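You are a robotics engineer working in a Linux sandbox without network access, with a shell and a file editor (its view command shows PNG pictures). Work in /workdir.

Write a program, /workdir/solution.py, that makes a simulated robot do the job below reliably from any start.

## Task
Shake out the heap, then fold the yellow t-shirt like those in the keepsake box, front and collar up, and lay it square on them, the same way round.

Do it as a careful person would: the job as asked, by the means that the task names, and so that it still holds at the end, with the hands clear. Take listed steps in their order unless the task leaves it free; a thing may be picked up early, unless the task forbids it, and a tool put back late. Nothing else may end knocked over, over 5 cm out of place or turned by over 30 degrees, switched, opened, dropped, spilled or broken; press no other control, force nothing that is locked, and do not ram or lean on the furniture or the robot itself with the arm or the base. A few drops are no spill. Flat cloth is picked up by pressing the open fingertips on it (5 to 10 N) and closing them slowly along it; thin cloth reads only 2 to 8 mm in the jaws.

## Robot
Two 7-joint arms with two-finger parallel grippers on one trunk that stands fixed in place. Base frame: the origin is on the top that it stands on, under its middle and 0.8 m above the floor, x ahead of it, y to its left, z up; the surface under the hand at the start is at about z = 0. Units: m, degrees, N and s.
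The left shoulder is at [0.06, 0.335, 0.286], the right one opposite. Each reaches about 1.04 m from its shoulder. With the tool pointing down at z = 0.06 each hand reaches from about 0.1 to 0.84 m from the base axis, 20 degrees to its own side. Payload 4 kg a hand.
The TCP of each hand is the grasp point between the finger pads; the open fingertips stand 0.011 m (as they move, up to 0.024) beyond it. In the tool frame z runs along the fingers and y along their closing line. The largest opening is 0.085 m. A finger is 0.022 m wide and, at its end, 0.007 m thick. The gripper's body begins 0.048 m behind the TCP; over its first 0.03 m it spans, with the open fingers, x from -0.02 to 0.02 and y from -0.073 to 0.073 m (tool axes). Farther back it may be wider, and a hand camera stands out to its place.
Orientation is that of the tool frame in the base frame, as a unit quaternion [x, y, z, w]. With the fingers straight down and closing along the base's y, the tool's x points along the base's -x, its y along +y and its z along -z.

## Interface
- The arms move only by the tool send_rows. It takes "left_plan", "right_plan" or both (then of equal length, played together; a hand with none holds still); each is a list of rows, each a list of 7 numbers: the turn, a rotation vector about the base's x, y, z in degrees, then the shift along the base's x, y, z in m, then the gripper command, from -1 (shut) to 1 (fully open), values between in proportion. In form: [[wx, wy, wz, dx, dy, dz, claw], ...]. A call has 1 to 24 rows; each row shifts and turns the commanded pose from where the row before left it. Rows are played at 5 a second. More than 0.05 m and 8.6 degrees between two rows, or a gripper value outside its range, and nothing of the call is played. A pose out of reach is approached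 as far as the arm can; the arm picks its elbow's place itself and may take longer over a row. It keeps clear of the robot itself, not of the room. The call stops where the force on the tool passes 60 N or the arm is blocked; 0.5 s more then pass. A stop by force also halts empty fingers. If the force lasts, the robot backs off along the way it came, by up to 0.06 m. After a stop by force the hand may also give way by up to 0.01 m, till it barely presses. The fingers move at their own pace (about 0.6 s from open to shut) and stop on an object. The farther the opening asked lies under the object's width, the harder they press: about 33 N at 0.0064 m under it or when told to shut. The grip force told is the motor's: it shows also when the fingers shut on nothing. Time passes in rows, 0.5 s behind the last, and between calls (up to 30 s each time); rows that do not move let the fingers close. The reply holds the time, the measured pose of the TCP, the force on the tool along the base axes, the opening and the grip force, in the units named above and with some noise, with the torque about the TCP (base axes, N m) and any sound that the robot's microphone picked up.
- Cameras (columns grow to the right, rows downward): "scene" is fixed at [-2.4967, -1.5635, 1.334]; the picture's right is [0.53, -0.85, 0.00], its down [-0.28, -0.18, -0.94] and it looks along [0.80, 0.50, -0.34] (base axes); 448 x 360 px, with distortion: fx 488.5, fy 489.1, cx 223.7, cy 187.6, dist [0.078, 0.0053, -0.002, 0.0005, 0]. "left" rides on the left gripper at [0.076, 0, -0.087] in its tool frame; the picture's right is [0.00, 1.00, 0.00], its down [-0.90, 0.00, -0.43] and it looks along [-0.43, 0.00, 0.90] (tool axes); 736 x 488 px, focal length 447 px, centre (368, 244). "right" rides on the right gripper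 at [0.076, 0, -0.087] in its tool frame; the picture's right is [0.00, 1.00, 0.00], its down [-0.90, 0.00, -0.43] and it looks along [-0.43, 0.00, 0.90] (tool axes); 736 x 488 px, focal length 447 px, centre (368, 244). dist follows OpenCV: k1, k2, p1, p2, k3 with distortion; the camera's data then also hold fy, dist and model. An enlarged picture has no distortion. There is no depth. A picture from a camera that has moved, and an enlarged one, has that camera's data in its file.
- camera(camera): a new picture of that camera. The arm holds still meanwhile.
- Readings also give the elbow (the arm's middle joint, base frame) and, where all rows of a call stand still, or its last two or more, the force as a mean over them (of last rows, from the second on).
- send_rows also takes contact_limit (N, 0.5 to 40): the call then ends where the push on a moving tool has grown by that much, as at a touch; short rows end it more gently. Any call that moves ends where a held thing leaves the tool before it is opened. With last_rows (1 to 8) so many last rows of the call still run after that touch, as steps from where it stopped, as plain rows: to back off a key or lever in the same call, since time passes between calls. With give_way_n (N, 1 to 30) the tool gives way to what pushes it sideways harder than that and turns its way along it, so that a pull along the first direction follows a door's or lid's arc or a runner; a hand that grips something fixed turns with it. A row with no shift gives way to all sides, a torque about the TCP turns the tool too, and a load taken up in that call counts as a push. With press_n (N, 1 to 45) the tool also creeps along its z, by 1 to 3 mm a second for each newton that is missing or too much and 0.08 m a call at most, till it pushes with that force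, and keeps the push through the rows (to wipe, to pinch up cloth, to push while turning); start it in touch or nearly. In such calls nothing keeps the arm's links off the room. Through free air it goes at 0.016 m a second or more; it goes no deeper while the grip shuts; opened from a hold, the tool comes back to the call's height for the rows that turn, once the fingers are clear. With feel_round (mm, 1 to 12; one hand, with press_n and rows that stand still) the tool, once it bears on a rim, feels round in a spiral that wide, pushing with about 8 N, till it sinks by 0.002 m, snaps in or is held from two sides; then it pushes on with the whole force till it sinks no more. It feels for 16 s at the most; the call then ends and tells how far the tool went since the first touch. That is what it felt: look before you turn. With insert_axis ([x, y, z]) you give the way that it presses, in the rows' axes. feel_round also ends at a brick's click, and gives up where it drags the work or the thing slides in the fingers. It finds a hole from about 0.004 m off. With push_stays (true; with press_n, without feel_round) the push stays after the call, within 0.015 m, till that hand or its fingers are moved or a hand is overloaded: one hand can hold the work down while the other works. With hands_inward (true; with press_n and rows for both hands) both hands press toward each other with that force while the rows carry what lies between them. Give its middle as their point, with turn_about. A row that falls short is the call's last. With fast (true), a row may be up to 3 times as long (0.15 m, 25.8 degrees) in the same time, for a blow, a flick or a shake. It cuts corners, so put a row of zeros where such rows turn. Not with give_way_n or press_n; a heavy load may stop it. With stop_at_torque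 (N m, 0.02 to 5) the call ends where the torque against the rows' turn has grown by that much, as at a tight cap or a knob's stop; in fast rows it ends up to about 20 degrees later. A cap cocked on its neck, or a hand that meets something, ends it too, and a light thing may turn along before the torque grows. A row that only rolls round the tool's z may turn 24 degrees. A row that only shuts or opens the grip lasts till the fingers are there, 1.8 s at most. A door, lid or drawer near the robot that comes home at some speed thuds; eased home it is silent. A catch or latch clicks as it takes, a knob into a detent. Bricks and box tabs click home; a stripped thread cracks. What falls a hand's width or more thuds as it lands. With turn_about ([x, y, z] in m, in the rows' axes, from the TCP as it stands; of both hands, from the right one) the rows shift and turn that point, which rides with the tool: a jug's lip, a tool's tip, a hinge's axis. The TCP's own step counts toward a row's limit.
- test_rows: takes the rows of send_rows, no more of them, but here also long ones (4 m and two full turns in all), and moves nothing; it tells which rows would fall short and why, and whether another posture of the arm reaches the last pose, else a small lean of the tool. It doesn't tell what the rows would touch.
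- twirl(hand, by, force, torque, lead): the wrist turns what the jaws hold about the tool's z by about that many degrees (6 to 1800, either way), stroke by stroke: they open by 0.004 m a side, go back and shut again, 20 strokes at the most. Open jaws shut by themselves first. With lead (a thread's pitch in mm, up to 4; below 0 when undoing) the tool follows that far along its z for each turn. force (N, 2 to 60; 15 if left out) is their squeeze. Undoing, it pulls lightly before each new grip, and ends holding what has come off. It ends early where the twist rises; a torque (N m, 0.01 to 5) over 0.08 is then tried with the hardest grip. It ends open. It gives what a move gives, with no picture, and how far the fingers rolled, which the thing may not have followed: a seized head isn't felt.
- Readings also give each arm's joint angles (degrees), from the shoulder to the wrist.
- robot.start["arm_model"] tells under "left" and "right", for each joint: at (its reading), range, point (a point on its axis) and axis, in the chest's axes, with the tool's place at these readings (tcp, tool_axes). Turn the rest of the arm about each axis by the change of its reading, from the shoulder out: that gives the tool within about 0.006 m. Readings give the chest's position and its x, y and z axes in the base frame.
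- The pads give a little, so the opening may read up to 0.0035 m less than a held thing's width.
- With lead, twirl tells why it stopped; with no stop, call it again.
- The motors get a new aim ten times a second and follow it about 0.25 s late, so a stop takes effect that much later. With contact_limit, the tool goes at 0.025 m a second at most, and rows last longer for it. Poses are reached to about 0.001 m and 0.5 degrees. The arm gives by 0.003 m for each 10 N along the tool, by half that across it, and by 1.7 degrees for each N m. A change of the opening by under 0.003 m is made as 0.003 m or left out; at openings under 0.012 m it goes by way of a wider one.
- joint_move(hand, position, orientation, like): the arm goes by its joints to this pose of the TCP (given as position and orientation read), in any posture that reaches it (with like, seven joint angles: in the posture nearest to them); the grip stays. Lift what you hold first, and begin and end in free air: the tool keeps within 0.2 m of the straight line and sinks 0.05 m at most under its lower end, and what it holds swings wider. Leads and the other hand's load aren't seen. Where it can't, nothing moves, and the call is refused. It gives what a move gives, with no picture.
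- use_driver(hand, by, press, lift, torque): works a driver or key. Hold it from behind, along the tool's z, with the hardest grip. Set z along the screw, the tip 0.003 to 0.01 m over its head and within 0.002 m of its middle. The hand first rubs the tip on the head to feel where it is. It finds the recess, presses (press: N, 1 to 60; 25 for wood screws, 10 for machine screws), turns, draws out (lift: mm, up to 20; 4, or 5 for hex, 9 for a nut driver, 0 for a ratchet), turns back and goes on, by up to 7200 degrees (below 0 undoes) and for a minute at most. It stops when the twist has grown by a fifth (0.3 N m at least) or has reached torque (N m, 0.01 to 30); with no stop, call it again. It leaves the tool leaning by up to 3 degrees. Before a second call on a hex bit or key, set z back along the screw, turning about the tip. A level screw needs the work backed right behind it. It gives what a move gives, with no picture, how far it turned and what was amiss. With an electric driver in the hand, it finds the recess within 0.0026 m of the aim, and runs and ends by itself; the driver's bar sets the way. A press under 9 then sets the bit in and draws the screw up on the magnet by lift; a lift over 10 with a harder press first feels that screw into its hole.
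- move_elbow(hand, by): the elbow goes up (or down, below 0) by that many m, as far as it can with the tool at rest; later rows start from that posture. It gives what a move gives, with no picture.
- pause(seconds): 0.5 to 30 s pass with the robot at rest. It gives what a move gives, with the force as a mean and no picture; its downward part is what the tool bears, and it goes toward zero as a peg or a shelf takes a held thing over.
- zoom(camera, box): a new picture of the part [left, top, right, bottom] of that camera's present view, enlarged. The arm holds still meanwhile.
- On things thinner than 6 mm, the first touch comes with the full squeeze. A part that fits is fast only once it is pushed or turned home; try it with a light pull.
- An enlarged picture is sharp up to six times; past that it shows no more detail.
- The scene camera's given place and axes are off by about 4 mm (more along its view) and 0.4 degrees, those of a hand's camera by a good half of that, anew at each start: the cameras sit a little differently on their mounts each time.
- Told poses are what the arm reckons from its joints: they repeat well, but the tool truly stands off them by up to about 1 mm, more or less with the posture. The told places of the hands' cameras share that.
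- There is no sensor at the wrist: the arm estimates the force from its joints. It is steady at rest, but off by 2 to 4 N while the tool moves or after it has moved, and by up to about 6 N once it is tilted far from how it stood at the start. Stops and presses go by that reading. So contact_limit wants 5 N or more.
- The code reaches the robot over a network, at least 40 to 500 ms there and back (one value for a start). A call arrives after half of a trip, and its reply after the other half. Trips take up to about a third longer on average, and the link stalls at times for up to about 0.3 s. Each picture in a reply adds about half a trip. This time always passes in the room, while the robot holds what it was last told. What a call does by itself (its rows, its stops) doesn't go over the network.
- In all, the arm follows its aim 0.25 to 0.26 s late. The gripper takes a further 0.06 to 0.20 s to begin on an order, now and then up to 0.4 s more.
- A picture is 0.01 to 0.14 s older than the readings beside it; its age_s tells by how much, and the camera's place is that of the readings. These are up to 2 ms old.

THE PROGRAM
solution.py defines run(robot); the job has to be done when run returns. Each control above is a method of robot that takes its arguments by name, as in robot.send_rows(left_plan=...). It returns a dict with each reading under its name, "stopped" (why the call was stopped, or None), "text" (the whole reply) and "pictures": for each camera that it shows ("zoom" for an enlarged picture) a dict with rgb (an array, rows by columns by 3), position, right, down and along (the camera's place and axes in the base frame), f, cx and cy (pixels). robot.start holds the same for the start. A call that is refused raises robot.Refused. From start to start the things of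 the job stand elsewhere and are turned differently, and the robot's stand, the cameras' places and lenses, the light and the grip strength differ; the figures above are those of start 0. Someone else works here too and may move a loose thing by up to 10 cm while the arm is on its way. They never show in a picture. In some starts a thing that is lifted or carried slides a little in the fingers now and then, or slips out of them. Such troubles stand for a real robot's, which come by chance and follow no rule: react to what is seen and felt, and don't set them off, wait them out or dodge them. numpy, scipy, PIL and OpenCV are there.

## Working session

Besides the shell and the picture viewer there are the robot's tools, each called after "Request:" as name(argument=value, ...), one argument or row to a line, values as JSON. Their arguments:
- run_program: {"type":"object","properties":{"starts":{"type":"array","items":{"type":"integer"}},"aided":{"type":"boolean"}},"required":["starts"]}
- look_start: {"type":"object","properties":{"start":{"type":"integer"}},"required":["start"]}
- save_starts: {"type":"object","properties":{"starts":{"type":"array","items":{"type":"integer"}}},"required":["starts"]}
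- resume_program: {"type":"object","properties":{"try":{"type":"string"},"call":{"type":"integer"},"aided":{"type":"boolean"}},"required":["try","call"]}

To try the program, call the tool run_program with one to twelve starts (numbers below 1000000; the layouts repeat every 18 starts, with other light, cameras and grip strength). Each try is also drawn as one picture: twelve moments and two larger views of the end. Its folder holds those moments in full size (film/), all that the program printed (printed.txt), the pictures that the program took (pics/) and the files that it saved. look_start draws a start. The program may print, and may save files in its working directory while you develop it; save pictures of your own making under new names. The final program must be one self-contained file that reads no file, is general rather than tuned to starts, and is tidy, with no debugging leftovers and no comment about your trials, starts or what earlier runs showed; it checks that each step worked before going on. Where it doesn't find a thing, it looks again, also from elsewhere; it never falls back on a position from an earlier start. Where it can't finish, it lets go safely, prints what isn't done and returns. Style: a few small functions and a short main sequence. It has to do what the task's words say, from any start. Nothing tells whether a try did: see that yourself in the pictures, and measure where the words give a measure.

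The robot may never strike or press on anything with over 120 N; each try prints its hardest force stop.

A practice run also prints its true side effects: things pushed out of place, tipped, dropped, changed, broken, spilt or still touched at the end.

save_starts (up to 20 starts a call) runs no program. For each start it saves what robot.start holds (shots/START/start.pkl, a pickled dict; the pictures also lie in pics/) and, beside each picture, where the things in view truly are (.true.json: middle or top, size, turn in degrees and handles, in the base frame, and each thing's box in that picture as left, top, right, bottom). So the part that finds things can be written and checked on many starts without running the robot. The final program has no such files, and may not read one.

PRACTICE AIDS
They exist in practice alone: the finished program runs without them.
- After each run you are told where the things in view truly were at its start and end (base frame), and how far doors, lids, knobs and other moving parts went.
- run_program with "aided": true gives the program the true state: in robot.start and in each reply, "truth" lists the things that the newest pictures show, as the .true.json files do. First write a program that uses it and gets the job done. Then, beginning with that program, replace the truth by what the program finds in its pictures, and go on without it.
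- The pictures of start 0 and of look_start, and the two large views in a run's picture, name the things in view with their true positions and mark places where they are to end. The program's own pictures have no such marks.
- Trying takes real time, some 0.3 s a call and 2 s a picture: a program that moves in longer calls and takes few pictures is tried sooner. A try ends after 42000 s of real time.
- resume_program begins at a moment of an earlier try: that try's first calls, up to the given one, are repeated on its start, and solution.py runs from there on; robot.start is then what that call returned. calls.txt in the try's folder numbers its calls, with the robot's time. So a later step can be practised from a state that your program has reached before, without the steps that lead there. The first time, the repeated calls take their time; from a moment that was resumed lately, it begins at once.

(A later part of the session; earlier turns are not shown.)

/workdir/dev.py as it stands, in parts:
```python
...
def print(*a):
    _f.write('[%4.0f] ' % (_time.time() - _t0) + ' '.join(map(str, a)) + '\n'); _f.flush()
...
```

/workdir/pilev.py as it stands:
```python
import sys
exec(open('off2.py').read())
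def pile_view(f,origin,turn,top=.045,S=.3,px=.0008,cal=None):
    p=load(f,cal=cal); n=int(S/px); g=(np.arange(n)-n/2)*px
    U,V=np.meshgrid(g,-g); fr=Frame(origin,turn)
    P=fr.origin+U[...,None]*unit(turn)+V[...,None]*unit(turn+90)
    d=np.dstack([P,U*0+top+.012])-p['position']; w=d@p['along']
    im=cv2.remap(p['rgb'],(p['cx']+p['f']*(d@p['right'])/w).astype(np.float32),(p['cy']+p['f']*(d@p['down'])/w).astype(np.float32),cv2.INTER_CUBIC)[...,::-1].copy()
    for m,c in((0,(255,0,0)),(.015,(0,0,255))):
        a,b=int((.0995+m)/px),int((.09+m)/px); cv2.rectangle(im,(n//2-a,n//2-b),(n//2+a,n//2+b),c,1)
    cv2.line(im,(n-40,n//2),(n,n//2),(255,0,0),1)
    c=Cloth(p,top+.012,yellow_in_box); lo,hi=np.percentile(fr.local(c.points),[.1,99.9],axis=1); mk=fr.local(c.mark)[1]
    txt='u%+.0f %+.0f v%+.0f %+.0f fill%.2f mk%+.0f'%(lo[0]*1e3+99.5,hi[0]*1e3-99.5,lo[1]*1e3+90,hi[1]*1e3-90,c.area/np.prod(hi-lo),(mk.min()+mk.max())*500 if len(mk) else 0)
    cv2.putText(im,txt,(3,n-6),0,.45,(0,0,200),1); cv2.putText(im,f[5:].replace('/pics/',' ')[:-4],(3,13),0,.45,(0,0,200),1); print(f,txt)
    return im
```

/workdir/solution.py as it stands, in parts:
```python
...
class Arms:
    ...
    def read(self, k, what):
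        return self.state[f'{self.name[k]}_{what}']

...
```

```bash
cd /workdir && tail -n +20 /tmp/bash_jobs.1000/605b93399000/stdout; cat /tmp/bash_jobs.1000/605b93399000/stderr; wc -l solution.py; grep -n "open(\|truth\|SKIP" solution.py; python3 -c "import ast;ast.parse(open('solution.py').read());print('parses')"; ls runs | grep -E 'start(32[3-46-9]|33[0-9])$'
```

```text
15
0 old good 366 none 0 wrong 0 false 0
new-old [0.    0.    0.    0.    0.    0.147 7.136] [0.    0.    0.    0.    0.    0.019 0.419] min sharp,notch [0.088 5.967]
1 old good 349 none 16 wrong 1 false 0
new-old [0.    0.    0.    0.    0.    0.127 7.146] [0.    0.    0.    0.    0.    0.028 0.442] min sharp,notch [0.043 5.906]
unused ['run']
<         ends = [Frame(middle, wrap(angle + t)) for t in (0, 90, 180, 270)]
<         notch = [np.dot([extent(*end.local(points), v)[1] for v in (-.04, 0, .04)], [.5, -1, .5]) for end in ends]
<         if max(notch) > .003:
<             collar = ends[np.argmax(notch)]
<             length, width = np.ptp(collar.local(points), axis=1)
<             return Frame(middle, collar.turn, width, length, z)
< def deepest_nick(cloth, pile):
<     """How far a side of the folded shirt's outline turns in at one place, as it does at a pleat."""
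<     u, v = pile.local(cloth.points)
<     sides = np.array([extent(v, u, x, .001) for x in np.arange(-.35 * pile.width, .32 * pile.width, .003)]) * [-1, 1]
<     return ((sides[:-12] + sides[12:]) / 2 - sides[6:-6]).max()
< 
< 
<     if roughness(picture, chest, pile) > .135 or deepest_nick(cloth, pile) > .0042:
< def can_lay_on(pile):
<     return pile and abs(pile.turn) < 35
< 
< 
<         pile = left or right and Frame(-right.origin, wrap(right.turn + 180), right.width, right.length)
<         if can_lay_on(pile):
<     if not can_lay_on(pile):
<         raise Failed('the collars in the box point a way that the hands cannot lay' if pile else 'the box was not found')
<         if can_lay_on(found):
<     fold = u.max() - pile.length - .0065
897 solution.py
parses
```

Request:
run_program(
  starts=[326,327,328,329,330,331,332,333,334,335,338,339],
)

```text
start 326: the program ran to its end; ended at 294 s after 115 calls; force stops 0; side effects: none; picture: runs/040_start326/film.png
truly, at the start (base frame, m): small yellow t-shirt middle [-0.03, -0.184, 0.023], its own corners (two of the hem, then the upper outer ends) [[-0.116, -0.215, 0.002], [-0.039, -0.264, 0.015], [0.036, -0.264, 0.011], [-0.078, -0.088, 0.001]], the middle of its top edge [0.08, -0.204, 0.015], 24% lying open
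truly, at the end (base frame, m): small yellow t-shirt middle [0.03, -0.529, 0.058], its own corners (two of the hem, then the upper outer ends) [[-0.06, -0.547, 0.046], [-0.049, -0.491, 0.051], [0.013, -0.555, 0.064], [0.028, -0.537, 0.055]], the middle of its top edge [-0.062, -0.524, 0.059], 28% lying open; folded blue t-shirt middle [0.019, -0.525, 0.034], turned 90.0 degrees; folded pink t-shirt middle [0.024, -0.518, 0.014], turned 88.0 degrees; keepsake box middle [0.022, -0.52, 0.012], turned 90.0 degrees; embossing press lever middle [-0.576, -0.16, 0.118], turned to -0.0 degrees (shut 0.0, open 48.0); lease middle [0.05, -0.83, 0.0], its own corners [[-0.055, -0.978, 0.0], [0.155, -0.979, 0.0], [0.155, -0.682, 0.0], [-0.055, -0.681, 0.0]], 100% lying open; embossing press middle [-0.548, -0.16, 0.036], turned 90.0 degrees; loan card middle [-0.18, -0.5, 0.001], turned 0.0 degrees
truly, parts that move: embossing press lever turns from 0 (shut) to 48 (open) degrees: -0 at the start, -0 to -0 on the way, -0 at the end; hole punch lever turns from 0 (shut) to 48 (open) degrees: -0 at the start, -0 to -0 on the way, -0 at the end; booklet stapler lever turns from 0 (shut) to 48 (open) degrees: -0 at the start, -0 to -0 on the way, -0 at the end; eyelet press lever turns from 0 (shut) to 48 (open) degrees: -0 at the start, -0 to -0 on the way, -0 at the end; shavings drawer slides from 0 (shut) to 52 (open) mm: 0 at the start, 0 to 0 on the way, 0 at the end; label printer print key slides from 0 (shut) to 3 (open) mm: -0 at the start, -0 to -0 on the way, -0 at the end; label printer delete key slides from 0 (shut) to 3 (open) mm: -0 at the start, -0 to -0 on the way, -0 at the end; label printer r key slides from 0 (shut) to 3 (open) mm: -0 at the start, -0 to -0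 on the way, -0 at the end
The yellow t-shirt lies folded on the pile.

start 327: the program ran to its end; ended at 67 s after 20 calls; force stops 0; side effects: none; picture: runs/040_start327/film.png
truly, at the start (base frame, m): small yellow t-shirt middle [-0.009, -0.164, 0.023], its own corners (two of the hem, then the upper outer ends) [[-0.083, -0.218, 0.002], [0.005, -0.244, 0.015], [0.077, -0.223, 0.011], [-0.081, -0.085, 0.001]], the middle of its top edge [0.103, -0.153, 0.015], 24% lying open
truly, at the end (base frame, m): small yellow t-shirt middle [-0.009, -0.164, 0.023], its own corners (two of the hem, then the upper outer ends) [[-0.083, -0.218, 0.002], [0.005, -0.244, 0.015], [0.077, -0.223, 0.011], [-0.081, -0.085, 0.001]], the middle of its top edge [0.103, -0.153, 0.015], 24% lying open; rubber stamp middle [-0.32, -0.51, 0.039], turned -90.0 degrees; hole punch lever middle [-0.588, -0.42, 0.114], turned to -0.0 degrees (shut 0.0, open 48.0); label printer print key middle [-0.384, -0.597, 0.029], slid to -0.0 (shut 0.0, open 0.003); booklet middle [-0.2, 0.36, 0.003], turned 83.0 degrees; booklet middle [-0.2, 0.36, 0.001], turned 94.0 degrees; label printer delete key middle [-0.438, -0.597, 0.029], slid to -0.0 (shut 0.0, open 0.003); box tag middle [-0.2, 0.51, 0.001], turned 94.0 degrees; label printer r key middle [-0.411, -0.628, 0.029], slid to -0.0 (shut 0.0, open 0.003); staple strip middle [-0.36, 0.24, 0.003], turned -90.0 degrees; loan card middle [-0.18, -0.5, 0.001], turned 0.0 degrees; staple strip middle [-0.39, 0.24, 0.003], turned -90.0 degrees; label printer i key middle [-0.438, -0.628, 0.029], slid to -0.0 (shut 0.0, open 0.003); hole punch middle [-0.548, -0.42, 0.034], turned 90.0 degrees; label printer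 z key middle [-0.384, -0.65, 0.029], slid to -0.0 (shut 0.0, open 0.003); label printer q key middle [-0.411, -0.65, 0.029], slid to -0.0 (shut 0.0, open 0.003)
truly, parts that move: embossing press lever turns from 0 (shut) to 48 (open) degrees: -0 at the start, -0 to -0 on the way, -0 at the end; hole punch lever turns from 0 (shut) to 48 (open) degrees: -0 at the start, -0 to -0 on the way, -0 at the end; booklet stapler lever turns from 0 (shut) to 48 (open) degrees: -0 at the start, -0 to -0 on the way, -0 at the end; label printer print key slides from 0 (shut) to 3 (open) mm: -0 at the start, -0 to -0 on the way, -0 at the end; label printer delete key slides from 0 (shut) to 3 (open) mm: -0 at the start, -0 to -0 on the way, -0 at the end; tape lid turns from 0 (shut) to 105 (open) degrees: -0 at the start, -0 to -0 on the way, -0 at the end; label printer r key slides from 0 (shut) to 3 (open) mm: -0 at the start, -0 to -0 on the way, -0 at the end; label printer i key slides from 0 (shut) to 3 (open) mm: -0 at the start, -0 to -0 on the way, -0 at the end
Not done: the yellow t-shirt is not neatly folded on the pile, because it found no way there; nothing moved.

start 328: the program ran to its end; ended at 266 s after 109 calls; force stops 0; side effects: none; picture: runs/040_start328/film.png
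truly, at the start (base frame, m): small yellow t-shirt middle [0.129, 0.103, 0.023], its own corners (two of the hem, then the upper outer ends) [[0.215, 0.131, 0.002], [0.139, 0.183, 0.015], [0.065, 0.185, 0.011], [0.173, 0.005, 0.001]], the middle of its top edge [0.018, 0.126, 0.015], 24% lying open; rubber stamp middle [0.42, 0.51, 0.039], turned 90.0 degrees; label printer print key middle [0.484, 0.597, 0.029], slid to -0.0 (shut 0.0, open 0.003); label printer z key middle [0.484, 0.65, 0.029], slid to -0.0 (shut 0.0, open 0.003); label printer r key middle [0.511, 0.628, 0.029], slid to -0.0 (shut 0.0, open 0.003); label printer delete key middle [0.538, 0.597, 0.029], slid to -0.0 (shut 0.0, open 0.003); label printer q key middle [0.511, 0.65, 0.029], slid to -0.0 (shut 0.0, open 0.003); label printer y key middle [0.484, 0.673, 0.029], slid to -0.0 (shut 0.0, open 0.003); label printer i key middle [0.538, 0.628, 0.029], slid to -0.0 (shut 0.0, open 0.003); label printer p key middle [0.511, 0.673, 0.029], slid to -0.0 (shut 0.0, open 0.003); label printer h key middle [0.538, 0.65, 0.029], slid to -0.0 (shut 0.0, open 0.003); label printer x key middle [0.484, 0.695, 0.029], slid to -0.0 (shut 0.0, open 0.003); label printer o key middle [0.511, 0.695, 0.029], slid to -0.0 (shut 0.0, open 0.003); label printer g key middle [0.538, 0.673, 0.029], slid to -0.0 (shut 0.0, open 0.003); tape lid middle [0.605, 0.634, 0.053], turned to -0.0 degrees (shut 0.0, open 105.0); label printer w key middle [0.484, 0.718, 0.029], slid to -0.0 (shut 0.0, open 0.003)
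truly, at the end (base frame, m): small yellow t-shirt middle [0.071, 0.527, 0.058], its own corners (two of the hem, then the upper outer ends) [[0.147, 0.546, 0.046], [0.143, 0.511, 0.046], [0.092, 0.559, 0.06], [0.093, 0.506, 0.046]], the middle of its top edge [0.17, 0.538, 0.048], 29% lying open; folded blue t-shirt middle [0.079, 0.526, 0.034], turned -89.0 degrees; folded pink t-shirt middle [0.074, 0.519, 0.014], turned -92.0 degrees; keepsake box middle [0.078, 0.52, 0.012], turned -90.0 degrees; embossing press lever middle [0.676, 0.16, 0.118], turned to -0.0 degrees (shut 0.0, open 48.0); embossing press middle [0.648, 0.16, 0.036], turned -90.0 degrees; loan card middle [0.28, 0.5, 0.001], turned -180.0 degrees; lease middle [0.05, 0.83, 0.0], its own corners [[0.155, 0.979, 0.0], [-0.055, 0.979, 0.0], [-0.055, 0.682, 0.0], [0.155, 0.682, 0.0]], 100% lying open; booklet stapler lever middle [0.67, -0.08, 0.102], turned to -0.0 degrees (shut 0.0, open 48.0)
truly, parts that move: label printer print key slides from 0 (shut) to 3 (open) mm: -0 at the start, -0 to -0 on the way, -0 at the end; label printer z key slides from 0 (shut) to 3 (open) mm: -0 at the start, -0 to -0 on the way, -0 at the end; label printer r key slides from 0 (shut) to 3 (open) mm: -0 at the start, -0 to -0 on the way, -0 at the end; label printer delete key slides from 0 (shut) to 3 (open) mm: -0 at the start, -0 to -0 on the way, -0 at the end; label printer q key slides from 0 (shut) to 3 (open) mm: -0 at the start, -0 to -0 on the way, -0 at the end; label printer y key slides from 0 (shut) to 3 (open) mm: -0 at the start, -0 to -0 on the way, -0 at the end; label printer i key slides from 0 (shut) to 3 (open) mm: -0 at the start, -0 to -0 on the way, -0 at the end; label printer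 p key slides from 0 (shut) to 3 (open) mm: -0 at the start, -0 to -0 on the way, -0 at the end
The yellow t-shirt lies folded on the pile.

start 329: the program ran to its end; ended at 267 s after 108 calls; force stops 0; side effects: none; picture: runs/040_start329/film.png
truly, at the start (base frame, m): small yellow t-shirt middle [0.103, 0.176, 0.023], its own corners (two of the hem, then the upper outer ends) [[0.186, 0.213, 0.002], [0.105, 0.256, 0.015], [0.03, 0.251, 0.011], [0.157, 0.083, 0.001]], the middle of its top edge [-0.009, 0.187, 0.015], 24% lying open; rubber stamp middle [0.42, 0.51, 0.039], turned 90.0 degrees; label printer print key middle [0.484, 0.597, 0.029], slid to -0.0 (shut 0.0, open 0.003); loan card middle [0.28, 0.5, 0.001], turned -180.0 degrees; ink pad middle [0.32, 0.63, 0.008], turned -90.0 degrees; booklet stapler lever middle [0.67, -0.08, 0.102], turned to -0.0 degrees (shut 0.0, open 48.0); embossing press lever middle [0.676, 0.16, 0.118], turned to -0.0 degrees (shut 0.0, open 48.0); label printer z key middle [0.484, 0.651, 0.029], slid to -0.0 (shut 0.0, open 0.003); label printer r key middle [0.511, 0.628, 0.029], slid to -0.0 (shut 0.0, open 0.003); label printer delete key middle [0.538, 0.597, 0.029], slid to -0.0 (shut 0.0, open 0.003); label printer y key middle [0.484, 0.673, 0.029], slid to -0.0 (shut 0.0, open 0.003); label printer q key middle [0.511, 0.651, 0.029], slid to -0.0 (shut 0.0, open 0.003); label printer i key middle [0.538, 0.628, 0.029], slid to -0.0 (shut 0.0, open 0.003); label printer x key middle [0.484, 0.696, 0.029], slid to -0.0 (shut 0.0, open 0.003); label printer p key middle [0.511, 0.673, 0.029], slid to -0.0 (shut 0.0, open 0.003); label printer h key middle [0.538, 0.651, 0.029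], slid to -0.0 (shut 0.0, open 0.003)
truly, at the end (base frame, m): small yellow t-shirt middle [0.072, 0.53, 0.058], its own corners (two of the hem, then the upper outer ends) [[0.146, 0.539, 0.046], [0.134, 0.488, 0.052], [0.095, 0.561, 0.055], [0.083, 0.53, 0.047]], the middle of its top edge [0.175, 0.537, 0.05], 28% lying open; folded blue t-shirt middle [0.079, 0.526, 0.034], turned -89.0 degrees; folded pink t-shirt middle [0.074, 0.519, 0.014], turned -91.0 degrees; keepsake box middle [0.078, 0.52, 0.012], turned -90.0 degrees; embossing press lever middle [0.676, 0.16, 0.118], turned to -0.0 degrees (shut 0.0, open 48.0); embossing press middle [0.647, 0.16, 0.036], turned -90.0 degrees; lease middle [0.05, 0.83, 0.0], its own corners [[0.155, 0.979, 0.0], [-0.055, 0.978, 0.0], [-0.055, 0.681, 0.0], [0.155, 0.682, 0.0]], 100% lying open; loan card middle [0.28, 0.5, 0.001], turned -180.0 degrees; booklet stapler lever middle [0.67, -0.08, 0.102], turned to -0.0 degrees (shut 0.0, open 48.0); ink pad middle [0.32, 0.63, 0.008], turned -90.0 degrees
truly, parts that move: label printer print key slides from 0 (shut) to 3 (open) mm: -0 at the start, -0 to -0 on the way, -0 at the end; booklet stapler lever turns from 0 (shut) to 48 (open) degrees: -0 at the start, -0 to -0 on the way, -0 at the end; embossing press lever turns from 0 (shut) to 48 (open) degrees: -0 at the start, -0 to -0 on the way, -0 at the end; label printer z key slides from 0 (shut) to 3 (open) mm: -0 at the start, -0 to -0 on the way, -0 at the end; label printer r key slides from 0 (shut) to 3 (open) mm: -0 at the start, -0 to -0 on the way, -0 at the end; label printer delete key slides from 0 (shut) to 3 (open) mm: -0 at the start, -0 to -0 on the way, -0 at the end; label printer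 y key slides from 0 (shut) to 3 (open) mm: -0 at the start, -0 to -0 on the way, -0 at the end; label printer q key slides from 0 (shut) to 3 (open) mm: -0 at the start, -0 to -0 on the way, -0 at the end
The yellow t-shirt lies folded on the pile.

start 330: the program ran to its end; ended at 279 s after 109 calls; force stops 0; side effects: none; picture: runs/040_start330/film.png
truly, at the start (base frame, m): small yellow t-shirt middle [0.072, 0.167, 0.023], its own corners (two of the hem, then the upper outer ends) [[0.163, 0.173, 0.002], [0.103, 0.242, 0.015], [0.031, 0.263, 0.011], [0.092, 0.062, 0.001]], the middle of its top edge [-0.029, 0.217, 0.015], 24% lying open; rubber stamp middle [0.42, 0.51, 0.039], turned 90.0 degrees; label printer print key middle [0.484, 0.597, 0.029], slid to -0.0 (shut 0.0, open 0.003); label printer delete key middle [0.538, 0.597, 0.029], slid to -0.0 (shut 0.0, open 0.003); label printer r key middle [0.511, 0.628, 0.029], slid to -0.0 (shut 0.0, open 0.003); label printer z key middle [0.484, 0.65, 0.029], slid to -0.0 (shut 0.0, open 0.003); label printer q key middle [0.511, 0.65, 0.029], slid to -0.0 (shut 0.0, open 0.003); label printer i key middle [0.538, 0.628, 0.029], slid to -0.0 (shut 0.0, open 0.003); loan card middle [0.28, 0.5, 0.001], turned -180.0 degrees; label printer y key middle [0.484, 0.673, 0.029], slid to -0.0 (shut 0.0, open 0.003); label printer h key middle [0.538, 0.65, 0.029], slid to -0.0 (shut 0.0, open 0.003); label printer p key middle [0.511, 0.673, 0.029], slid to -0.0 (shut 0.0, open 0.003); ink pad middle [0.32, 0.63, 0.008], turned -90.0 degrees; label printer x key middle [0.484, 0.695, 0.029], slid to -0.0 (shut 0.0, open 0.003); tape lid middle [0.605, 0.634, 0.053], turned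 to -0.0 degrees (shut 0.0, open 105.0); label printer g key middle [0.538, 0.673, 0.029], slid to -0.0 (shut 0.0, open 0.003)
truly, at the end (base frame, m): small yellow t-shirt middle [0.068, 0.52, 0.061], its own corners (two of the hem, then the upper outer ends) [[0.146, 0.536, 0.046], [0.139, 0.503, 0.046], [0.099, 0.552, 0.069], [0.08, 0.518, 0.046]], the middle of its top edge [0.164, 0.534, 0.046], 28% lying open; folded blue t-shirt middle [0.074, 0.517, 0.034], turned -89.0 degrees; folded pink t-shirt middle [0.069, 0.51, 0.014], turned -91.0 degrees; keepsake box middle [0.072, 0.512, 0.012], turned -89.0 degrees; embossing press lever middle [0.676, 0.16, 0.118], turned to -0.0 degrees (shut 0.0, open 48.0); embossing press middle [0.648, 0.16, 0.036], turned -90.0 degrees; loan card middle [0.28, 0.5, 0.001], turned -180.0 degrees; lease middle [0.05, 0.83, 0.0], its own corners [[0.155, 0.979, 0.0], [-0.055, 0.979, 0.0], [-0.055, 0.682, 0.0], [0.155, 0.682, 0.0]], 100% lying open; booklet stapler lever middle [0.67, -0.08, 0.102], turned to -0.0 degrees (shut 0.0, open 48.0)
truly, parts that move: label printer print key slides from 0 (shut) to 3 (open) mm: -0 at the start, -0 to -0 on the way, -0 at the end; label printer delete key slides from 0 (shut) to 3 (open) mm: -0 at the start, -0 to -0 on the way, -0 at the end; label printer r key slides from 0 (shut) to 3 (open) mm: -0 at the start, -0 to -0 on the way, -0 at the end; label printer z key slides from 0 (shut) to 3 (open) mm: -0 at the start, -0 to -0 on the way, -0 at the end; label printer q key slides from 0 (shut) to 3 (open) mm: -0 at the start, -0 to -0 on the way, -0 at the end; label printer i key slides from 0 (shut) to 3 (open) mm: -0 at the start, -0 to -0 on the way, -0 at the end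; label printer y key slides from 0 (shut) to 3 (open) mm: -0 at the start, -0 to -0 on the way, -0 at the end; label printer h key slides from 0 (shut) to 3 (open) mm: -0 at the start, -0 to -0 on the way, -0 at the end
The yellow t-shirt lies folded on the pile.

start 331: the program ran to its end; ended at 320 s after 139 calls; force stops 0; side effects: none; picture: runs/040_start331/film.png
truly, at the start (base frame, m): small yellow t-shirt middle [-0.018, -0.174, 0.023], its own corners (two of the hem, then the upper outer ends) [[-0.108, -0.187, 0.002], [-0.042, -0.251, 0.015], [0.031, -0.266, 0.011], [-0.046, -0.07, 0.001]], the middle of its top edge [0.087, -0.215, 0.015], 24% lying open
truly, at the end (base frame, m): small yellow t-shirt middle [0.019, -0.528, 0.059], its own corners (two of the hem, then the upper outer ends) [[-0.058, -0.54, 0.046], [-0.047, -0.511, 0.046], [0.005, -0.564, 0.063], [0.003, -0.52, 0.048]], the middle of its top edge [-0.084, -0.533, 0.048], 28% lying open; folded blue t-shirt middle [0.02, -0.525, 0.034], turned 90.0 degrees; folded pink t-shirt middle [0.025, -0.518, 0.014], turned 87.0 degrees; keepsake box middle [0.022, -0.52, 0.012], turned 90.0 degrees; embossing press lever middle [-0.576, -0.16, 0.118], turned to -0.0 degrees (shut 0.0, open 48.0); lease middle [0.05, -0.83, 0.0], its own corners [[-0.055, -0.978, 0.0], [0.155, -0.979, 0.0], [0.155, -0.682, 0.0], [-0.055, -0.681, 0.0]], 100% lying open; loan card middle [-0.18, -0.5, 0.001], turned 0.0 degrees; embossing press middle [-0.548, -0.16, 0.036], turned 90.0 degrees
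truly, parts that move: embossing press lever turns from 0 (shut) to 48 (open) degrees: -0 at the start, -0 to -0 on the way, -0 at the end; hole punch lever turns from 0 (shut) to 48 (open) degrees: -0 at the start, -0 to -0 on the way, -0 at the end; eyelet press lever turns from 0 (shut) to 48 (open) degrees: -0 at the start, -0 to -0 on the way, -0 at the end; staple tray slides from 0 (shut) to 48 (open) mm: 0 at the start, 0 to 0 on the way, 0 at the end; shavings drawer slides from 0 (shut) to 52 (open) mm: 0 at the start, 0 to 0 on the way, 0 at the end; sharpener crank turns from 0 (shut) to 360 (open) degrees: 0 at the start, 0 to 0 on the way, 0 at the end; booklet stapler lever turns from 0 (shut) to 48 (open) degrees: -0 at the start, -0 to -0 on the way, -0 at the end; label printer delete key slides from 0 (shut) to 3 (open) mm: -0 at the start, -0 to -0 on the way, -0 at the end
The yellow t-shirt lies folded on the pile.

start 332: the program ran to its end; ended at 244 s after 109 calls; force stops 0; side effects: none; picture: runs/040_start332/film.png
truly, at the start (base frame, m): small yellow t-shirt middle [0.123, 0.156, 0.023], its own corners (two of the hem, then the upper outer ends) [[0.211, 0.179, 0.002], [0.138, 0.235, 0.015], [0.063, 0.241, 0.011], [0.163, 0.056, 0.001]], the middle of its top edge [0.014, 0.184, 0.015], 24% lying open; rubber stamp middle [0.42, 0.51, 0.039], turned 90.0 degrees; label printer print key middle [0.484, 0.597, 0.029], slid to -0.0 (shut 0.0, open 0.003); loan card middle [0.28, 0.5, 0.001], turned -180.0 degrees; embossing press lever middle [0.676, 0.16, 0.118], turned to -0.0 degrees (shut 0.0, open 48.0); label printer delete key middle [0.538, 0.597, 0.029], slid to -0.0 (shut 0.0, open 0.003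); label printer r key middle [0.511, 0.628, 0.029], slid to -0.0 (shut 0.0, open 0.003); label printer z key middle [0.484, 0.65, 0.029], slid to -0.0 (shut 0.0, open 0.003); ink pad middle [0.32, 0.63, 0.008], turned -90.0 degrees; label printer q key middle [0.511, 0.65, 0.029], slid to -0.0 (shut 0.0, open 0.003); label printer i key middle [0.538, 0.628, 0.029], slid to -0.0 (shut 0.0, open 0.003); booklet stapler lever middle [0.67, -0.08, 0.102], turned to -0.0 degrees (shut 0.0, open 48.0); label printer y key middle [0.484, 0.673, 0.029], slid to -0.0 (shut 0.0, open 0.003); hole punch lever middle [0.688, 0.42, 0.114], turned to -0.0 degrees (shut 0.0, open 48.0); label printer h key middle [0.538, 0.65, 0.029], slid to -0.0 (shut 0.0, open 0.003); label printer p key middle [0.511, 0.673, 0.029], slid to -0.0 (shut 0.0, open 0.003)
truly, at the end (base frame, m): small yellow t-shirt middle [0.075, 0.527, 0.059], its own corners (two of the hem, then the upper outer ends) [[0.144, 0.531, 0.046], [0.128, 0.483, 0.05], [0.102, 0.548, 0.061], [0.096, 0.518, 0.046]], the middle of its top edge [0.183, 0.525, 0.048], 29% lying open; folded blue t-shirt middle [0.081, 0.525, 0.034], turned -90.0 degrees; folded pink t-shirt middle [0.076, 0.518, 0.014], turned -92.0 degrees; keepsake box middle [0.078, 0.52, 0.012], turned -90.0 degrees; embossing press lever middle [0.676, 0.16, 0.118], turned to -0.0 degrees (shut 0.0, open 48.0); embossing press middle [0.648, 0.16, 0.036], turned -90.0 degrees; loan card middle [0.28, 0.5, 0.001], turned -180.0 degrees; lease middle [0.05, 0.83, 0.0], its own corners [[0.155, 0.979, 0.0], [-0.055, 0.979, 0.0], [-0.055, 0.682, 0.0], [0.155, 0.682, 0.0]], 100% lying open; booklet stapler lever middle [0.67, -0.08, 0.102], turned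 to -0.0 degrees (shut 0.0, open 48.0); ink pad middle [0.32, 0.63, 0.008], turned -90.0 degrees
truly, parts that move: label printer print key slides from 0 (shut) to 3 (open) mm: -0 at the start, -0 to -0 on the way, -0 at the end; embossing press lever turns from 0 (shut) to 48 (open) degrees: -0 at the start, -0 to -0 on the way, -0 at the end; label printer delete key slides from 0 (shut) to 3 (open) mm: -0 at the start, -0 to -0 on the way, -0 at the end; label printer r key slides from 0 (shut) to 3 (open) mm: -0 at the start, -0 to -0 on the way, -0 at the end; label printer z key slides from 0 (shut) to 3 (open) mm: -0 at the start, -0 to -0 on the way, -0 at the end; label printer q key slides from 0 (shut) to 3 (open) mm: -0 at the start, -0 to -0 on the way, -0 at the end; label printer i key slides from 0 (shut) to 3 (open) mm: -0 at the start, -0 to -0 on the way, -0 at the end; booklet stapler lever turns from 0 (shut) to 48 (open) degrees: -0 at the start, -0 to -0 on the way, -0 at the end
The yellow t-shirt lies folded on the pile.

start 333: the program ran to its end; ended at 287 s after 107 calls; force stops 0; side effects: none; picture: runs/040_start333/film.png
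truly, at the start (base frame, m): small yellow t-shirt middle [0.08, 0.144, 0.023], its own corners (two of the hem, then the upper outer ends) [[0.162, 0.182, 0.002], [0.08, 0.224, 0.015], [0.006, 0.217, 0.011], [0.136, 0.052, 0.001]], the middle of its top edge [-0.033, 0.153, 0.015], 24% lying open; tape lid middle [0.555, 0.634, 0.053], turned to -0.0 degrees (shut 0.0, open 105.0); label printer delete key middle [0.488, 0.597, 0.029], slid to -0.0 (shut 0.0, open 0.003); label printer i key middle [0.488, 0.628, 0.029], slid to -0.0 (shut 0.0, open 0.003); label printer print key middle [0.434, 0.597, 0.029], slid to -0.0 (shut 0.0, open 0.003); label printer r key middle [0.461, 0.628, 0.029], slid to -0.0 (shut 0.0, open 0.003); label printer h key middle [0.488, 0.65, 0.029], slid to -0.0 (shut 0.0, open 0.003); label printer q key middle [0.461, 0.65, 0.029], slid to -0.0 (shut 0.0, open 0.003); hole punch lever middle [0.638, 0.42, 0.114], turned to -0.0 degrees (shut 0.0, open 48.0); label printer z key middle [0.434, 0.65, 0.029], slid to -0.0 (shut 0.0, open 0.003); label printer g key middle [0.488, 0.673, 0.029], slid to -0.0 (shut 0.0, open 0.003); label printer p key middle [0.461, 0.673, 0.029], slid to -0.0 (shut 0.0, open 0.003); label printer y key middle [0.434, 0.673, 0.029], slid to -0.0 (shut 0.0, open 0.003); label printer f key middle [0.488, 0.695, 0.029], slid to -0.0 (shut 0.0, open 0.003); label printer o key middle [0.461, 0.695, 0.029], slid to -0.0 (shut 0.0, open 0.003); rubber stamp middle [0.37, 0.51, 0.039], turned 90.0 degrees
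truly, at the end (base frame, m): small yellow t-shirt middle [0.03, 0.528, 0.058], its own corners (two of the hem, then the upper outer ends) [[0.091, 0.52, 0.046], [0.09, 0.477, 0.057], [0.043, 0.552, 0.056], [0.062, 0.508, 0.046]], the middle of its top edge [0.13, 0.533, 0.045], 30% lying open; folded blue t-shirt middle [0.029, 0.526, 0.034], turned -89.0 degrees; folded pink t-shirt middle [0.025, 0.519, 0.014], turned -91.0 degrees; embossing press lever middle [0.626, 0.16, 0.118], turned to -0.0 degrees (shut 0.0, open 48.0); keepsake box middle [0.028, 0.52, 0.012], turned -90.0 degrees; embossing press middle [0.598, 0.16, 0.036], turned -90.0 degrees; booklet stapler lever middle [0.62, -0.08, 0.102], turned to -0.0 degrees (shut 0.0, open 48.0); loan card middle [0.23, 0.5, 0.001], turned -180.0 degrees; lease middle [0.0, 0.83, 0.0], its own corners [[0.105, 0.979, 0.0], [-0.105, 0.979, 0.0], [-0.105, 0.682, 0.0], [0.105, 0.682, 0.0]], 100% lying open; booklet stapler middle [0.598, -0.08, 0.034], turned -90.0 degrees; rubber stamp middle [0.37, 0.51, 0.039], turned 90.0 degrees; ink pad middle [0.27, 0.63, 0.008], turned -90.0 degrees
truly, parts that move: tape lid turns from 0 (shut) to 105 (open) degrees: -0 at the start, -0 to -0 on the way, -0 at the end; label printer delete key slides from 0 (shut) to 3 (open) mm: -0 at the start, -0 to -0 on the way, -0 at the end; label printer i key slides from 0 (shut) to 3 (open) mm: -0 at the start, -0 to -0 on the way, -0 at the end; label printer print key slides from 0 (shut) to 3 (open) mm: -0 at the start, -0 to -0 on the way, -0 at the end; label printer r key slides from 0 (shut) to 3 (open) mm: -0 at the start, -0 to -0 on the way, -0 at the end; label printer h key slides from 0 (shut) to 3 (open)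 mm: -0 at the start, -0 to -0 on the way, -0 at the end; label printer q key slides from 0 (shut) to 3 (open) mm: -0 at the start, -0 to -0 on the way, -0 at the end; hole punch lever turns from 0 (shut) to 48 (open) degrees: -0 at the start, -0 to -0 on the way, -0 at the end
The yellow t-shirt lies folded on the pile.

start 334: the program ran to its end; ended at 550 s after 211 calls; force stops 0; side effects: none; picture: runs/040_start334/film.png
truly, at the start (base frame, m): small yellow t-shirt middle [0.077, 0.162, 0.023], its own corners (two of the hem, then the upper outer ends) [[0.16, 0.2, 0.002], [0.079, 0.243, 0.015], [0.005, 0.238, 0.011], [0.131, 0.07, 0.001]], the middle of its top edge [-0.035, 0.174, 0.015], 24% lying open; booklet stapler lever middle [0.62, -0.03, 0.102], turned to -0.0 degrees (shut 0.0, open 48.0); hole punch lever middle [0.638, 0.47, 0.114], turned to -0.0 degrees (shut 0.0, open 48.0); embossing press lever middle [0.626, 0.21, 0.118], turned to -0.0 degrees (shut 0.0, open 48.0); rubber stamp middle [0.37, 0.56, 0.039], turned 90.0 degrees; booklet stapler middle [0.598, -0.03, 0.034], turned -90.0 degrees; staple strip middle [0.41, -0.19, 0.003], turned 90.0 degrees; label printer print key middle [0.434, 0.647, 0.029], slid to -0.0 (shut 0.0, open 0.003); staple strip middle [0.44, -0.19, 0.003], turned 90.0 degrees; label printer delete key middle [0.488, 0.647, 0.029], slid to -0.0 (shut 0.0, open 0.003); hole punch middle [0.598, 0.47, 0.034], turned -90.0 degrees; embossing press middle [0.598, 0.21, 0.036], turned -90.0 degrees; label printer r key middle [0.461, 0.678, 0.029], slid to -0.0 (shut 0.0, open 0.003); label printer i key middle [0.488, 0.678, 0.029], slid to -0.0 (shut 0.0, open 0.003); tape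 lid middle [0.555, 0.684, 0.053], turned to -0.0 degrees (shut 0.0, open 105.0); label printer z key middle [0.434, 0.7, 0.029], slid to -0.0 (shut 0.0, open 0.003)
truly, at the end (base frame, m): small yellow t-shirt middle [0.023, 0.579, 0.057], its own corners (two of the hem, then the upper outer ends) [[0.122, 0.618, 0.046], [0.11, 0.55, 0.049], [0.038, 0.609, 0.058], [0.039, 0.571, 0.046]], the middle of its top edge [0.114, 0.574, 0.053], 28% lying open; folded blue t-shirt middle [0.031, 0.575, 0.034], turned -89.0 degrees; folded pink t-shirt middle [0.026, 0.568, 0.014], turned -92.0 degrees; keepsake box middle [0.028, 0.57, 0.012], turned -90.0 degrees; embossing press lever middle [0.626, 0.21, 0.118], turned to -0.0 degrees (shut 0.0, open 48.0); booklet stapler lever middle [0.62, -0.03, 0.102], turned to -0.0 degrees (shut 0.0, open 48.0); embossing press middle [0.598, 0.21, 0.036], turned -90.0 degrees; booklet stapler middle [0.598, -0.03, 0.034], turned -90.0 degrees; staple strip middle [0.41, -0.19, 0.003], turned 90.0 degrees; loan card middle [0.23, 0.55, 0.001], turned -180.0 degrees; lease middle [0.0, 0.88, 0.0], its own corners [[0.105, 1.029, 0.0], [-0.105, 1.029, 0.0], [-0.105, 0.732, 0.0], [0.105, 0.732, 0.0]], 100% lying open; staple strip middle [0.44, -0.19, 0.003], turned 90.0 degrees; ink pad middle [0.27, 0.68, 0.008], turned -90.0 degrees
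truly, parts that move: booklet stapler lever turns from 0 (shut) to 48 (open) degrees: -0 at the start, -0 to -0 on the way, -0 at the end; hole punch lever turns from 0 (shut) to 48 (open) degrees: -0 at the start, -0 to -0 on the way, -0 at the end; embossing press lever turns from 0 (shut) to 48 (open) degrees: -0 at the start, -0 to -0 on the way, -0 at the end; label printer print key slides from 0 (shut) to 3 (open) mm: -0 at the start, -0 to -0 on the way, -0 at the end; label printer delete key slides from 0 (shut) to 3 (open) mm: -0 at the start, -0 to -0 on the way, -0 at the end; label printer r key slides from 0 (shut) to 3 (open) mm: -0 at the start, -0 to -0 on the way, -0 at the end; label printer i key slides from 0 (shut) to 3 (open) mm: -0 at the start, -0 to -0 on the way, -0 at the end; tape lid turns from 0 (shut) to 105 (open) degrees: -0 at the start, -0 to -0 on the way, -0 at the end
Doing it again, because it is creased
The yellow t-shirt lies folded on the pile.

start 335: the program ran to its end; ended at 1328 s after 540 calls; force stops 0; side effects: none; picture: runs/040_start335/film.png
truly, at the start (base frame, m): small yellow t-shirt middle [-0.037, -0.163, 0.023], its own corners (two of the hem, then the upper outer ends) [[-0.114, -0.21, 0.002], [-0.029, -0.243, 0.015], [0.044, -0.229, 0.011], [-0.102, -0.078, 0.001]], the middle of its top edge [0.076, -0.16, 0.015], 24% lying open
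truly, at the end (base frame, m): small yellow t-shirt middle [0.042, -0.522, 0.061], its own corners (two of the hem, then the upper outer ends) [[-0.016, -0.504, 0.046], [-0.039, -0.487, 0.046], [0.034, -0.554, 0.067], [0.019, -0.546, 0.049]], the middle of its top edge [-0.059, -0.519, 0.049], 26% lying open; folded blue t-shirt middle [0.019, -0.525, 0.034], turned 90.0 degrees; folded pink t-shirt middle [0.025, -0.518, 0.014], turned 88.0 degrees; keepsake box middle [0.022, -0.52, 0.012], turned 90.0 degrees; embossing press lever middle [-0.576, -0.16, 0.118], turned to -0.0 degrees (shut 0.0, open 48.0); embossing press middle [-0.548, -0.16, 0.036], turned 90.0 degrees; lease middle [0.05, -0.83, 0.0], its own corners [[-0.055, -0.978, 0.0], [0.155, -0.979, 0.0], [0.155, -0.682, 0.0], [-0.055, -0.681, 0.0]], 100% lying open; loan card middle [-0.18, -0.5, 0.001], turned 0.0 degrees
truly, parts that move: embossing press lever turns from 0 (shut) to 48 (open) degrees: -0 at the start, -0 to -0 on the way, -0 at the end; hole punch lever turns from 0 (shut) to 48 (open) degrees: -0 at the start, -0 to -0 on the way, -0 at the end; booklet stapler lever turns from 0 (shut) to 48 (open) degrees: -0 at the start, -0 to -0 on the way, -0 at the end; eyelet press lever turns from 0 (shut) to 48 (open) degrees: -0 at the start, -0 to -0 on the way, -0 at the end; label printer print key slides from 0 (shut) to 3 (open) mm: -0 at the start, -0 to -0 on the way, -0 at the end; label printer delete key slides from 0 (shut) to 3 (open) mm: -0 at the start, -0 to -0 on the way, -0 at the end; label printer r key slides from 0 (shut) to 3 (open) mm: -0 at the start, -0 to -0 on the way, -0 at the end; label printer z key slides from 0 (shut) to 3 (open) mm: -0 at the start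, -0 to -0 on the way, -0 at the end
Trying again, because the hem did not come to lie open
Trying again, because the fingers did not get hold of the cloth
Doing it again, because it is not square on the pile
Not done: the yellow t-shirt is not neatly folded on the pile, because it is not square on the pile.

start 338: the program ran to its end; ended at 295 s after 115 calls; force stops 0; side effects: none; picture: runs/040_start338/film.png
truly, at the start (base frame, m): small yellow t-shirt middle [0.054, -0.177, 0.023], its own corners (two of the hem, then the upper outer ends) [[-0.032, -0.209, 0.002], [0.046, -0.257, 0.015], [0.121, -0.257, 0.011], [0.005, -0.081, 0.001]], the middle of its top edge [0.164, -0.196, 0.015], 24% lying open
truly, at the end (base frame, m): small yellow t-shirt middle [0.03, -0.577, 0.058], its own corners (two of the hem, then the upper outer ends) [[-0.065, -0.593, 0.046], [-0.05, -0.567, 0.046], [0.015, -0.612, 0.063], [0.035, -0.594, 0.05]], the middle of its top edge [-0.067, -0.569, 0.053], 27% lying open; folded blue t-shirt middle [0.019, -0.575, 0.034], turned 89.0 degrees; folded pink t-shirt middle [0.024, -0.568, 0.014], turned 87.0 degrees; keepsake box middle [0.022, -0.57, 0.012], turned 90.0 degrees; embossing press lever middle [-0.576, -0.21, 0.118], turned to -0.0 degrees (shut 0.0, open 48.0); lease middle [0.05, -0.88, 0.0], its own corners [[-0.055, -1.028, 0.0], [0.155, -1.029, 0.0], [0.155, -0.732, 0.0], [-0.055, -0.731, 0.0]], 100% lying open; loan card middle [-0.18, -0.55, 0.001], turned 0.0 degrees; booklet stapler lever middle [-0.57, 0.03, 0.102], turned to -0.0 degrees (shut 0.0, open 48.0); embossing press middle [-0.548, -0.21, 0.036], turned 90.0 degrees
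truly, parts that move: embossing press lever turns from 0 (shut) to 48 (open) degrees: -0 at the start, -0 to -0 on the way, -0 at the end; hole punch lever turns from 0 (shut) to 48 (open) degrees: -0 at the start, -0 to -0 on the way, -0 at the end; label printer print key slides from 0 (shut) to 3 (open) mm: -0 at the start, -0 to -0 on the way, -0 at the end; label printer delete key slides from 0 (shut) to 3 (open) mm: -0 at the start, -0 to -0 on the way, -0 at the end; label printer r key slides from 0 (shut) to 3 (open) mm: -0 at the start, -0 to -0 on the way, -0 at the end; label printer z key slides from 0 (shut) to 3 (open) mm: -0 at the start, -0 to -0 on the way, -0 at the end; label printer i key slides from 0 (shut) to 3 (open) mm: -0 at the start, -0 to -0 on the way, -0 at the end; label printer q key slides from 0 (shut) to 3 (open) mm: -0 at the start, -0 to -0 on the way, -0 at the end
The yellow t-shirt lies folded on the pile.

start 339: the program ran to its end; ended at 339 s after 115 calls; force stops 0; side effects: none; picture: runs/040_start339/film.png
truly, at the start (base frame, m): small yellow t-shirt middle [0.042, -0.176, 0.023], its own corners (two of the hem, then the upper outer ends) [[-0.04, -0.215, 0.002], [0.041, -0.256, 0.015], [0.116, -0.249, 0.011], [-0.016, -0.085, 0.001]], the middle of its top edge [0.154, -0.184, 0.015], 24% lying open
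truly, at the end (base frame, m): small yellow t-shirt middle [0.026, -0.523, 0.06], its own corners (two of the hem, then the upper outer ends) [[-0.047, -0.529, 0.046], [-0.039, -0.492, 0.049], [0.001, -0.558, 0.059], [0.018, -0.522, 0.048]], the middle of its top edge [-0.074, -0.532, 0.046], 27% lying open; folded blue t-shirt middle [0.021, -0.526, 0.034], turned 91.0 degrees; folded pink t-shirt middle [0.025, -0.519, 0.014], turned 89.0 degrees; keepsake box middle [0.022, -0.52, 0.012], turned 90.0 degrees; embossing press lever middle [-0.576, -0.16, 0.118], turned to -0.0 degrees (shut 0.0, open 48.0); loan card middle [-0.18, -0.5, 0.001], turned 0.0 degrees; lease middle [0.05, -0.83, 0.0], its own corners [[-0.055, -0.979, 0.0], [0.155, -0.979, 0.0], [0.155, -0.682, 0.0], [-0.055, -0.682, 0.0]], 100% lying open; embossing press middle [-0.548, -0.16, 0.036], turned 90.0 degrees; ink pad middle [-0.22, -0.63, 0.008], turned 90.0 degrees
truly, parts that move: hole punch lever turns from 0 (shut) to 48 (open) degrees: -0 at the start, -0 to -0 on the way, -0 at the end; label printer print key slides from 0 (shut) to 3 (open) mm: -0 at the start, -0 to -0 on the way, -0 at the end; label printer delete key slides from 0 (shut) to 3 (open) mm: -0 at the start, -0 to -0 on the way, -0 at the end; label printer r key slides from 0 (shut) to 3 (open) mm: -0 at the start, -0 to -0 on the way, -0 at the end; label printer z key slides from 0 (shut) to 3 (open) mm: -0 at the start, -0 to -0 on the way, -0 at the end; label printer i key slides from 0 (shut) to 3 (open) mm: -0 at the start, -0 to -0 on the way, -0 at the end; label printer q key slides from 0 (shut) to 3 (open) mm: -0 at the start, -0 to -0 on the way, -0 at the end; label printer y key slides from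 0 (shut) to 3 (open) mm: -0 at the start, -0 to -0 on the way, -0 at the end
The yellow t-shirt lies folded on the pile.
```

```bash
cd /workdir; cmp solution.py runs/040_start339/solution.py && echo same; for i in 1 2 3; do cp p${i}_*.py my/p${i}_040.py; done; cp solution.py my/solution_040.py; cat runs/040_start327/calls.txt | cut -c1-120 | tr '\n' ';'; echo; sed -n 1,24p runs/040_start326/calls.txt | tr '\n' ';'; echo; python3 lays.py '040*' | paste - - | sed 's/runs\/040_start//;s/\/pics\// /' | cut -c1-190
```

```text
same
1 5.6 s send_rows;2 8.1 s send_rows;3 11.3 s send_rows;4 11.6 s camera;5 12.1 s camera;6 15.5 s send_rows;7 18.4 s send_rows;8 20.4 s joint_move;9 23.2 s joint_move;10 26.6 s joint_move;11 31.5 s joint_move;12 37.6 s joint_move;13 40.8 s joint_move;14 45.2 s joint_move;15 50.3 s joint_move;16 56.3 s joint_move;17 59.2 s send_rows;18 63.6 s send_rows;19 66.4 s send_rows;
1 5.4 s send_rows;2 7.2 s send_rows;3 10.2 s send_rows;4 10.3 s camera;5 10.4 s camera;6 13.5 s send_rows;7 16.3 s send_rows;8 19.7 s joint_move;9 20.7 s joint_move;10 24.7 s joint_move;11 29.4 s joint_move;12 35.1 s joint_move;13 38.1 s joint_move;14 41.4 s joint_move;15 46.0 s joint_move;16 50.4 s joint_move;17 53.4 s joint_move;18 56.7 s send_rows;19 56.8 s camera;20 61.4 s send_rows;21 63.2 s joint_move;22 65.0 s joint_move;23 69.0 s send_rows;24 69.0 s camera;
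326 147_right.png u-3 -8 v+4 +7 fill0.93 mk+1	    +v [87, 90, 94, 97] -v [-80, -84, -87] rough 0.05 None
328 140_left.png u-11 +2 v-1 +8 fill0.89 mk+1	    +v [83, 89, 96, 97] -v [-90, -88, -85] rough 0.10 None
329 140_left.png u-4 +3 v+8 +2 fill0.93 mk+3	    +v [87, 91, 92, 92] -v [-80, -81, -82] rough 0.04 None
330 140_left.png u-8 +1 v+7 -3 fill0.90 mk+0	    +v [74, 82, 87, 87] -v [-80, -82, -83] rough 0.06 None
331 174_right.png u+10 +7 v+5 -3 fill0.95 mk+8	    +v [81, 84, 88, 87] -v [-82, -85, -81] rough 0.12 None
332 139_left.png u+0 +11 v-0 +6 fill0.88 mk-3	    +v [89, 94, 97, 89] -v [-83, -85, -92] rough 0.11 None
333 140_left.png u+7 +7 v-2 +11 fill0.93 mk+3	    +v [99, 101, 97, 90] -v [-84, -91, -89] rough 0.11 None
334 139_left.png u-7 -8 v+3 -14 fill0.91 mk-4	    +v [68, 71, 71, 76] -v [-85, -85, -86] rough 0.14 it is creased
334 254_left.png u+1 -1 v+3 +9 fill0.94 mk-3	    +v [93, 96, 99, 98] -v [-84, -85, -87] rough 0.06 None
335 447_right.png u-14 +0 v+3 -17 fill0.89 mk-2	    +v [65, 69, 72, 73] -v [-85, -86, -84] rough 0.06 it is not square on the pile
335 600_right.png u-21 -14 v+0 -14 fill0.90 mk-5	    +v [75, 75, 74, 71] -v [-90, -84, -87] rough 0.09 it is not square on the pile
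338 148_right.png u-5 -3 v+0 -3 fill0.93 mk-0	    +v [86, 87, 86, 84] -v [-82, -87, -91] rough 0.08 None
339 148_right.png u-7 -1 v+1 -2 fill0.89 mk-2	    +v [66, 74, 87, 87] -v [-83, -85, -89] rough 0.08 None
```

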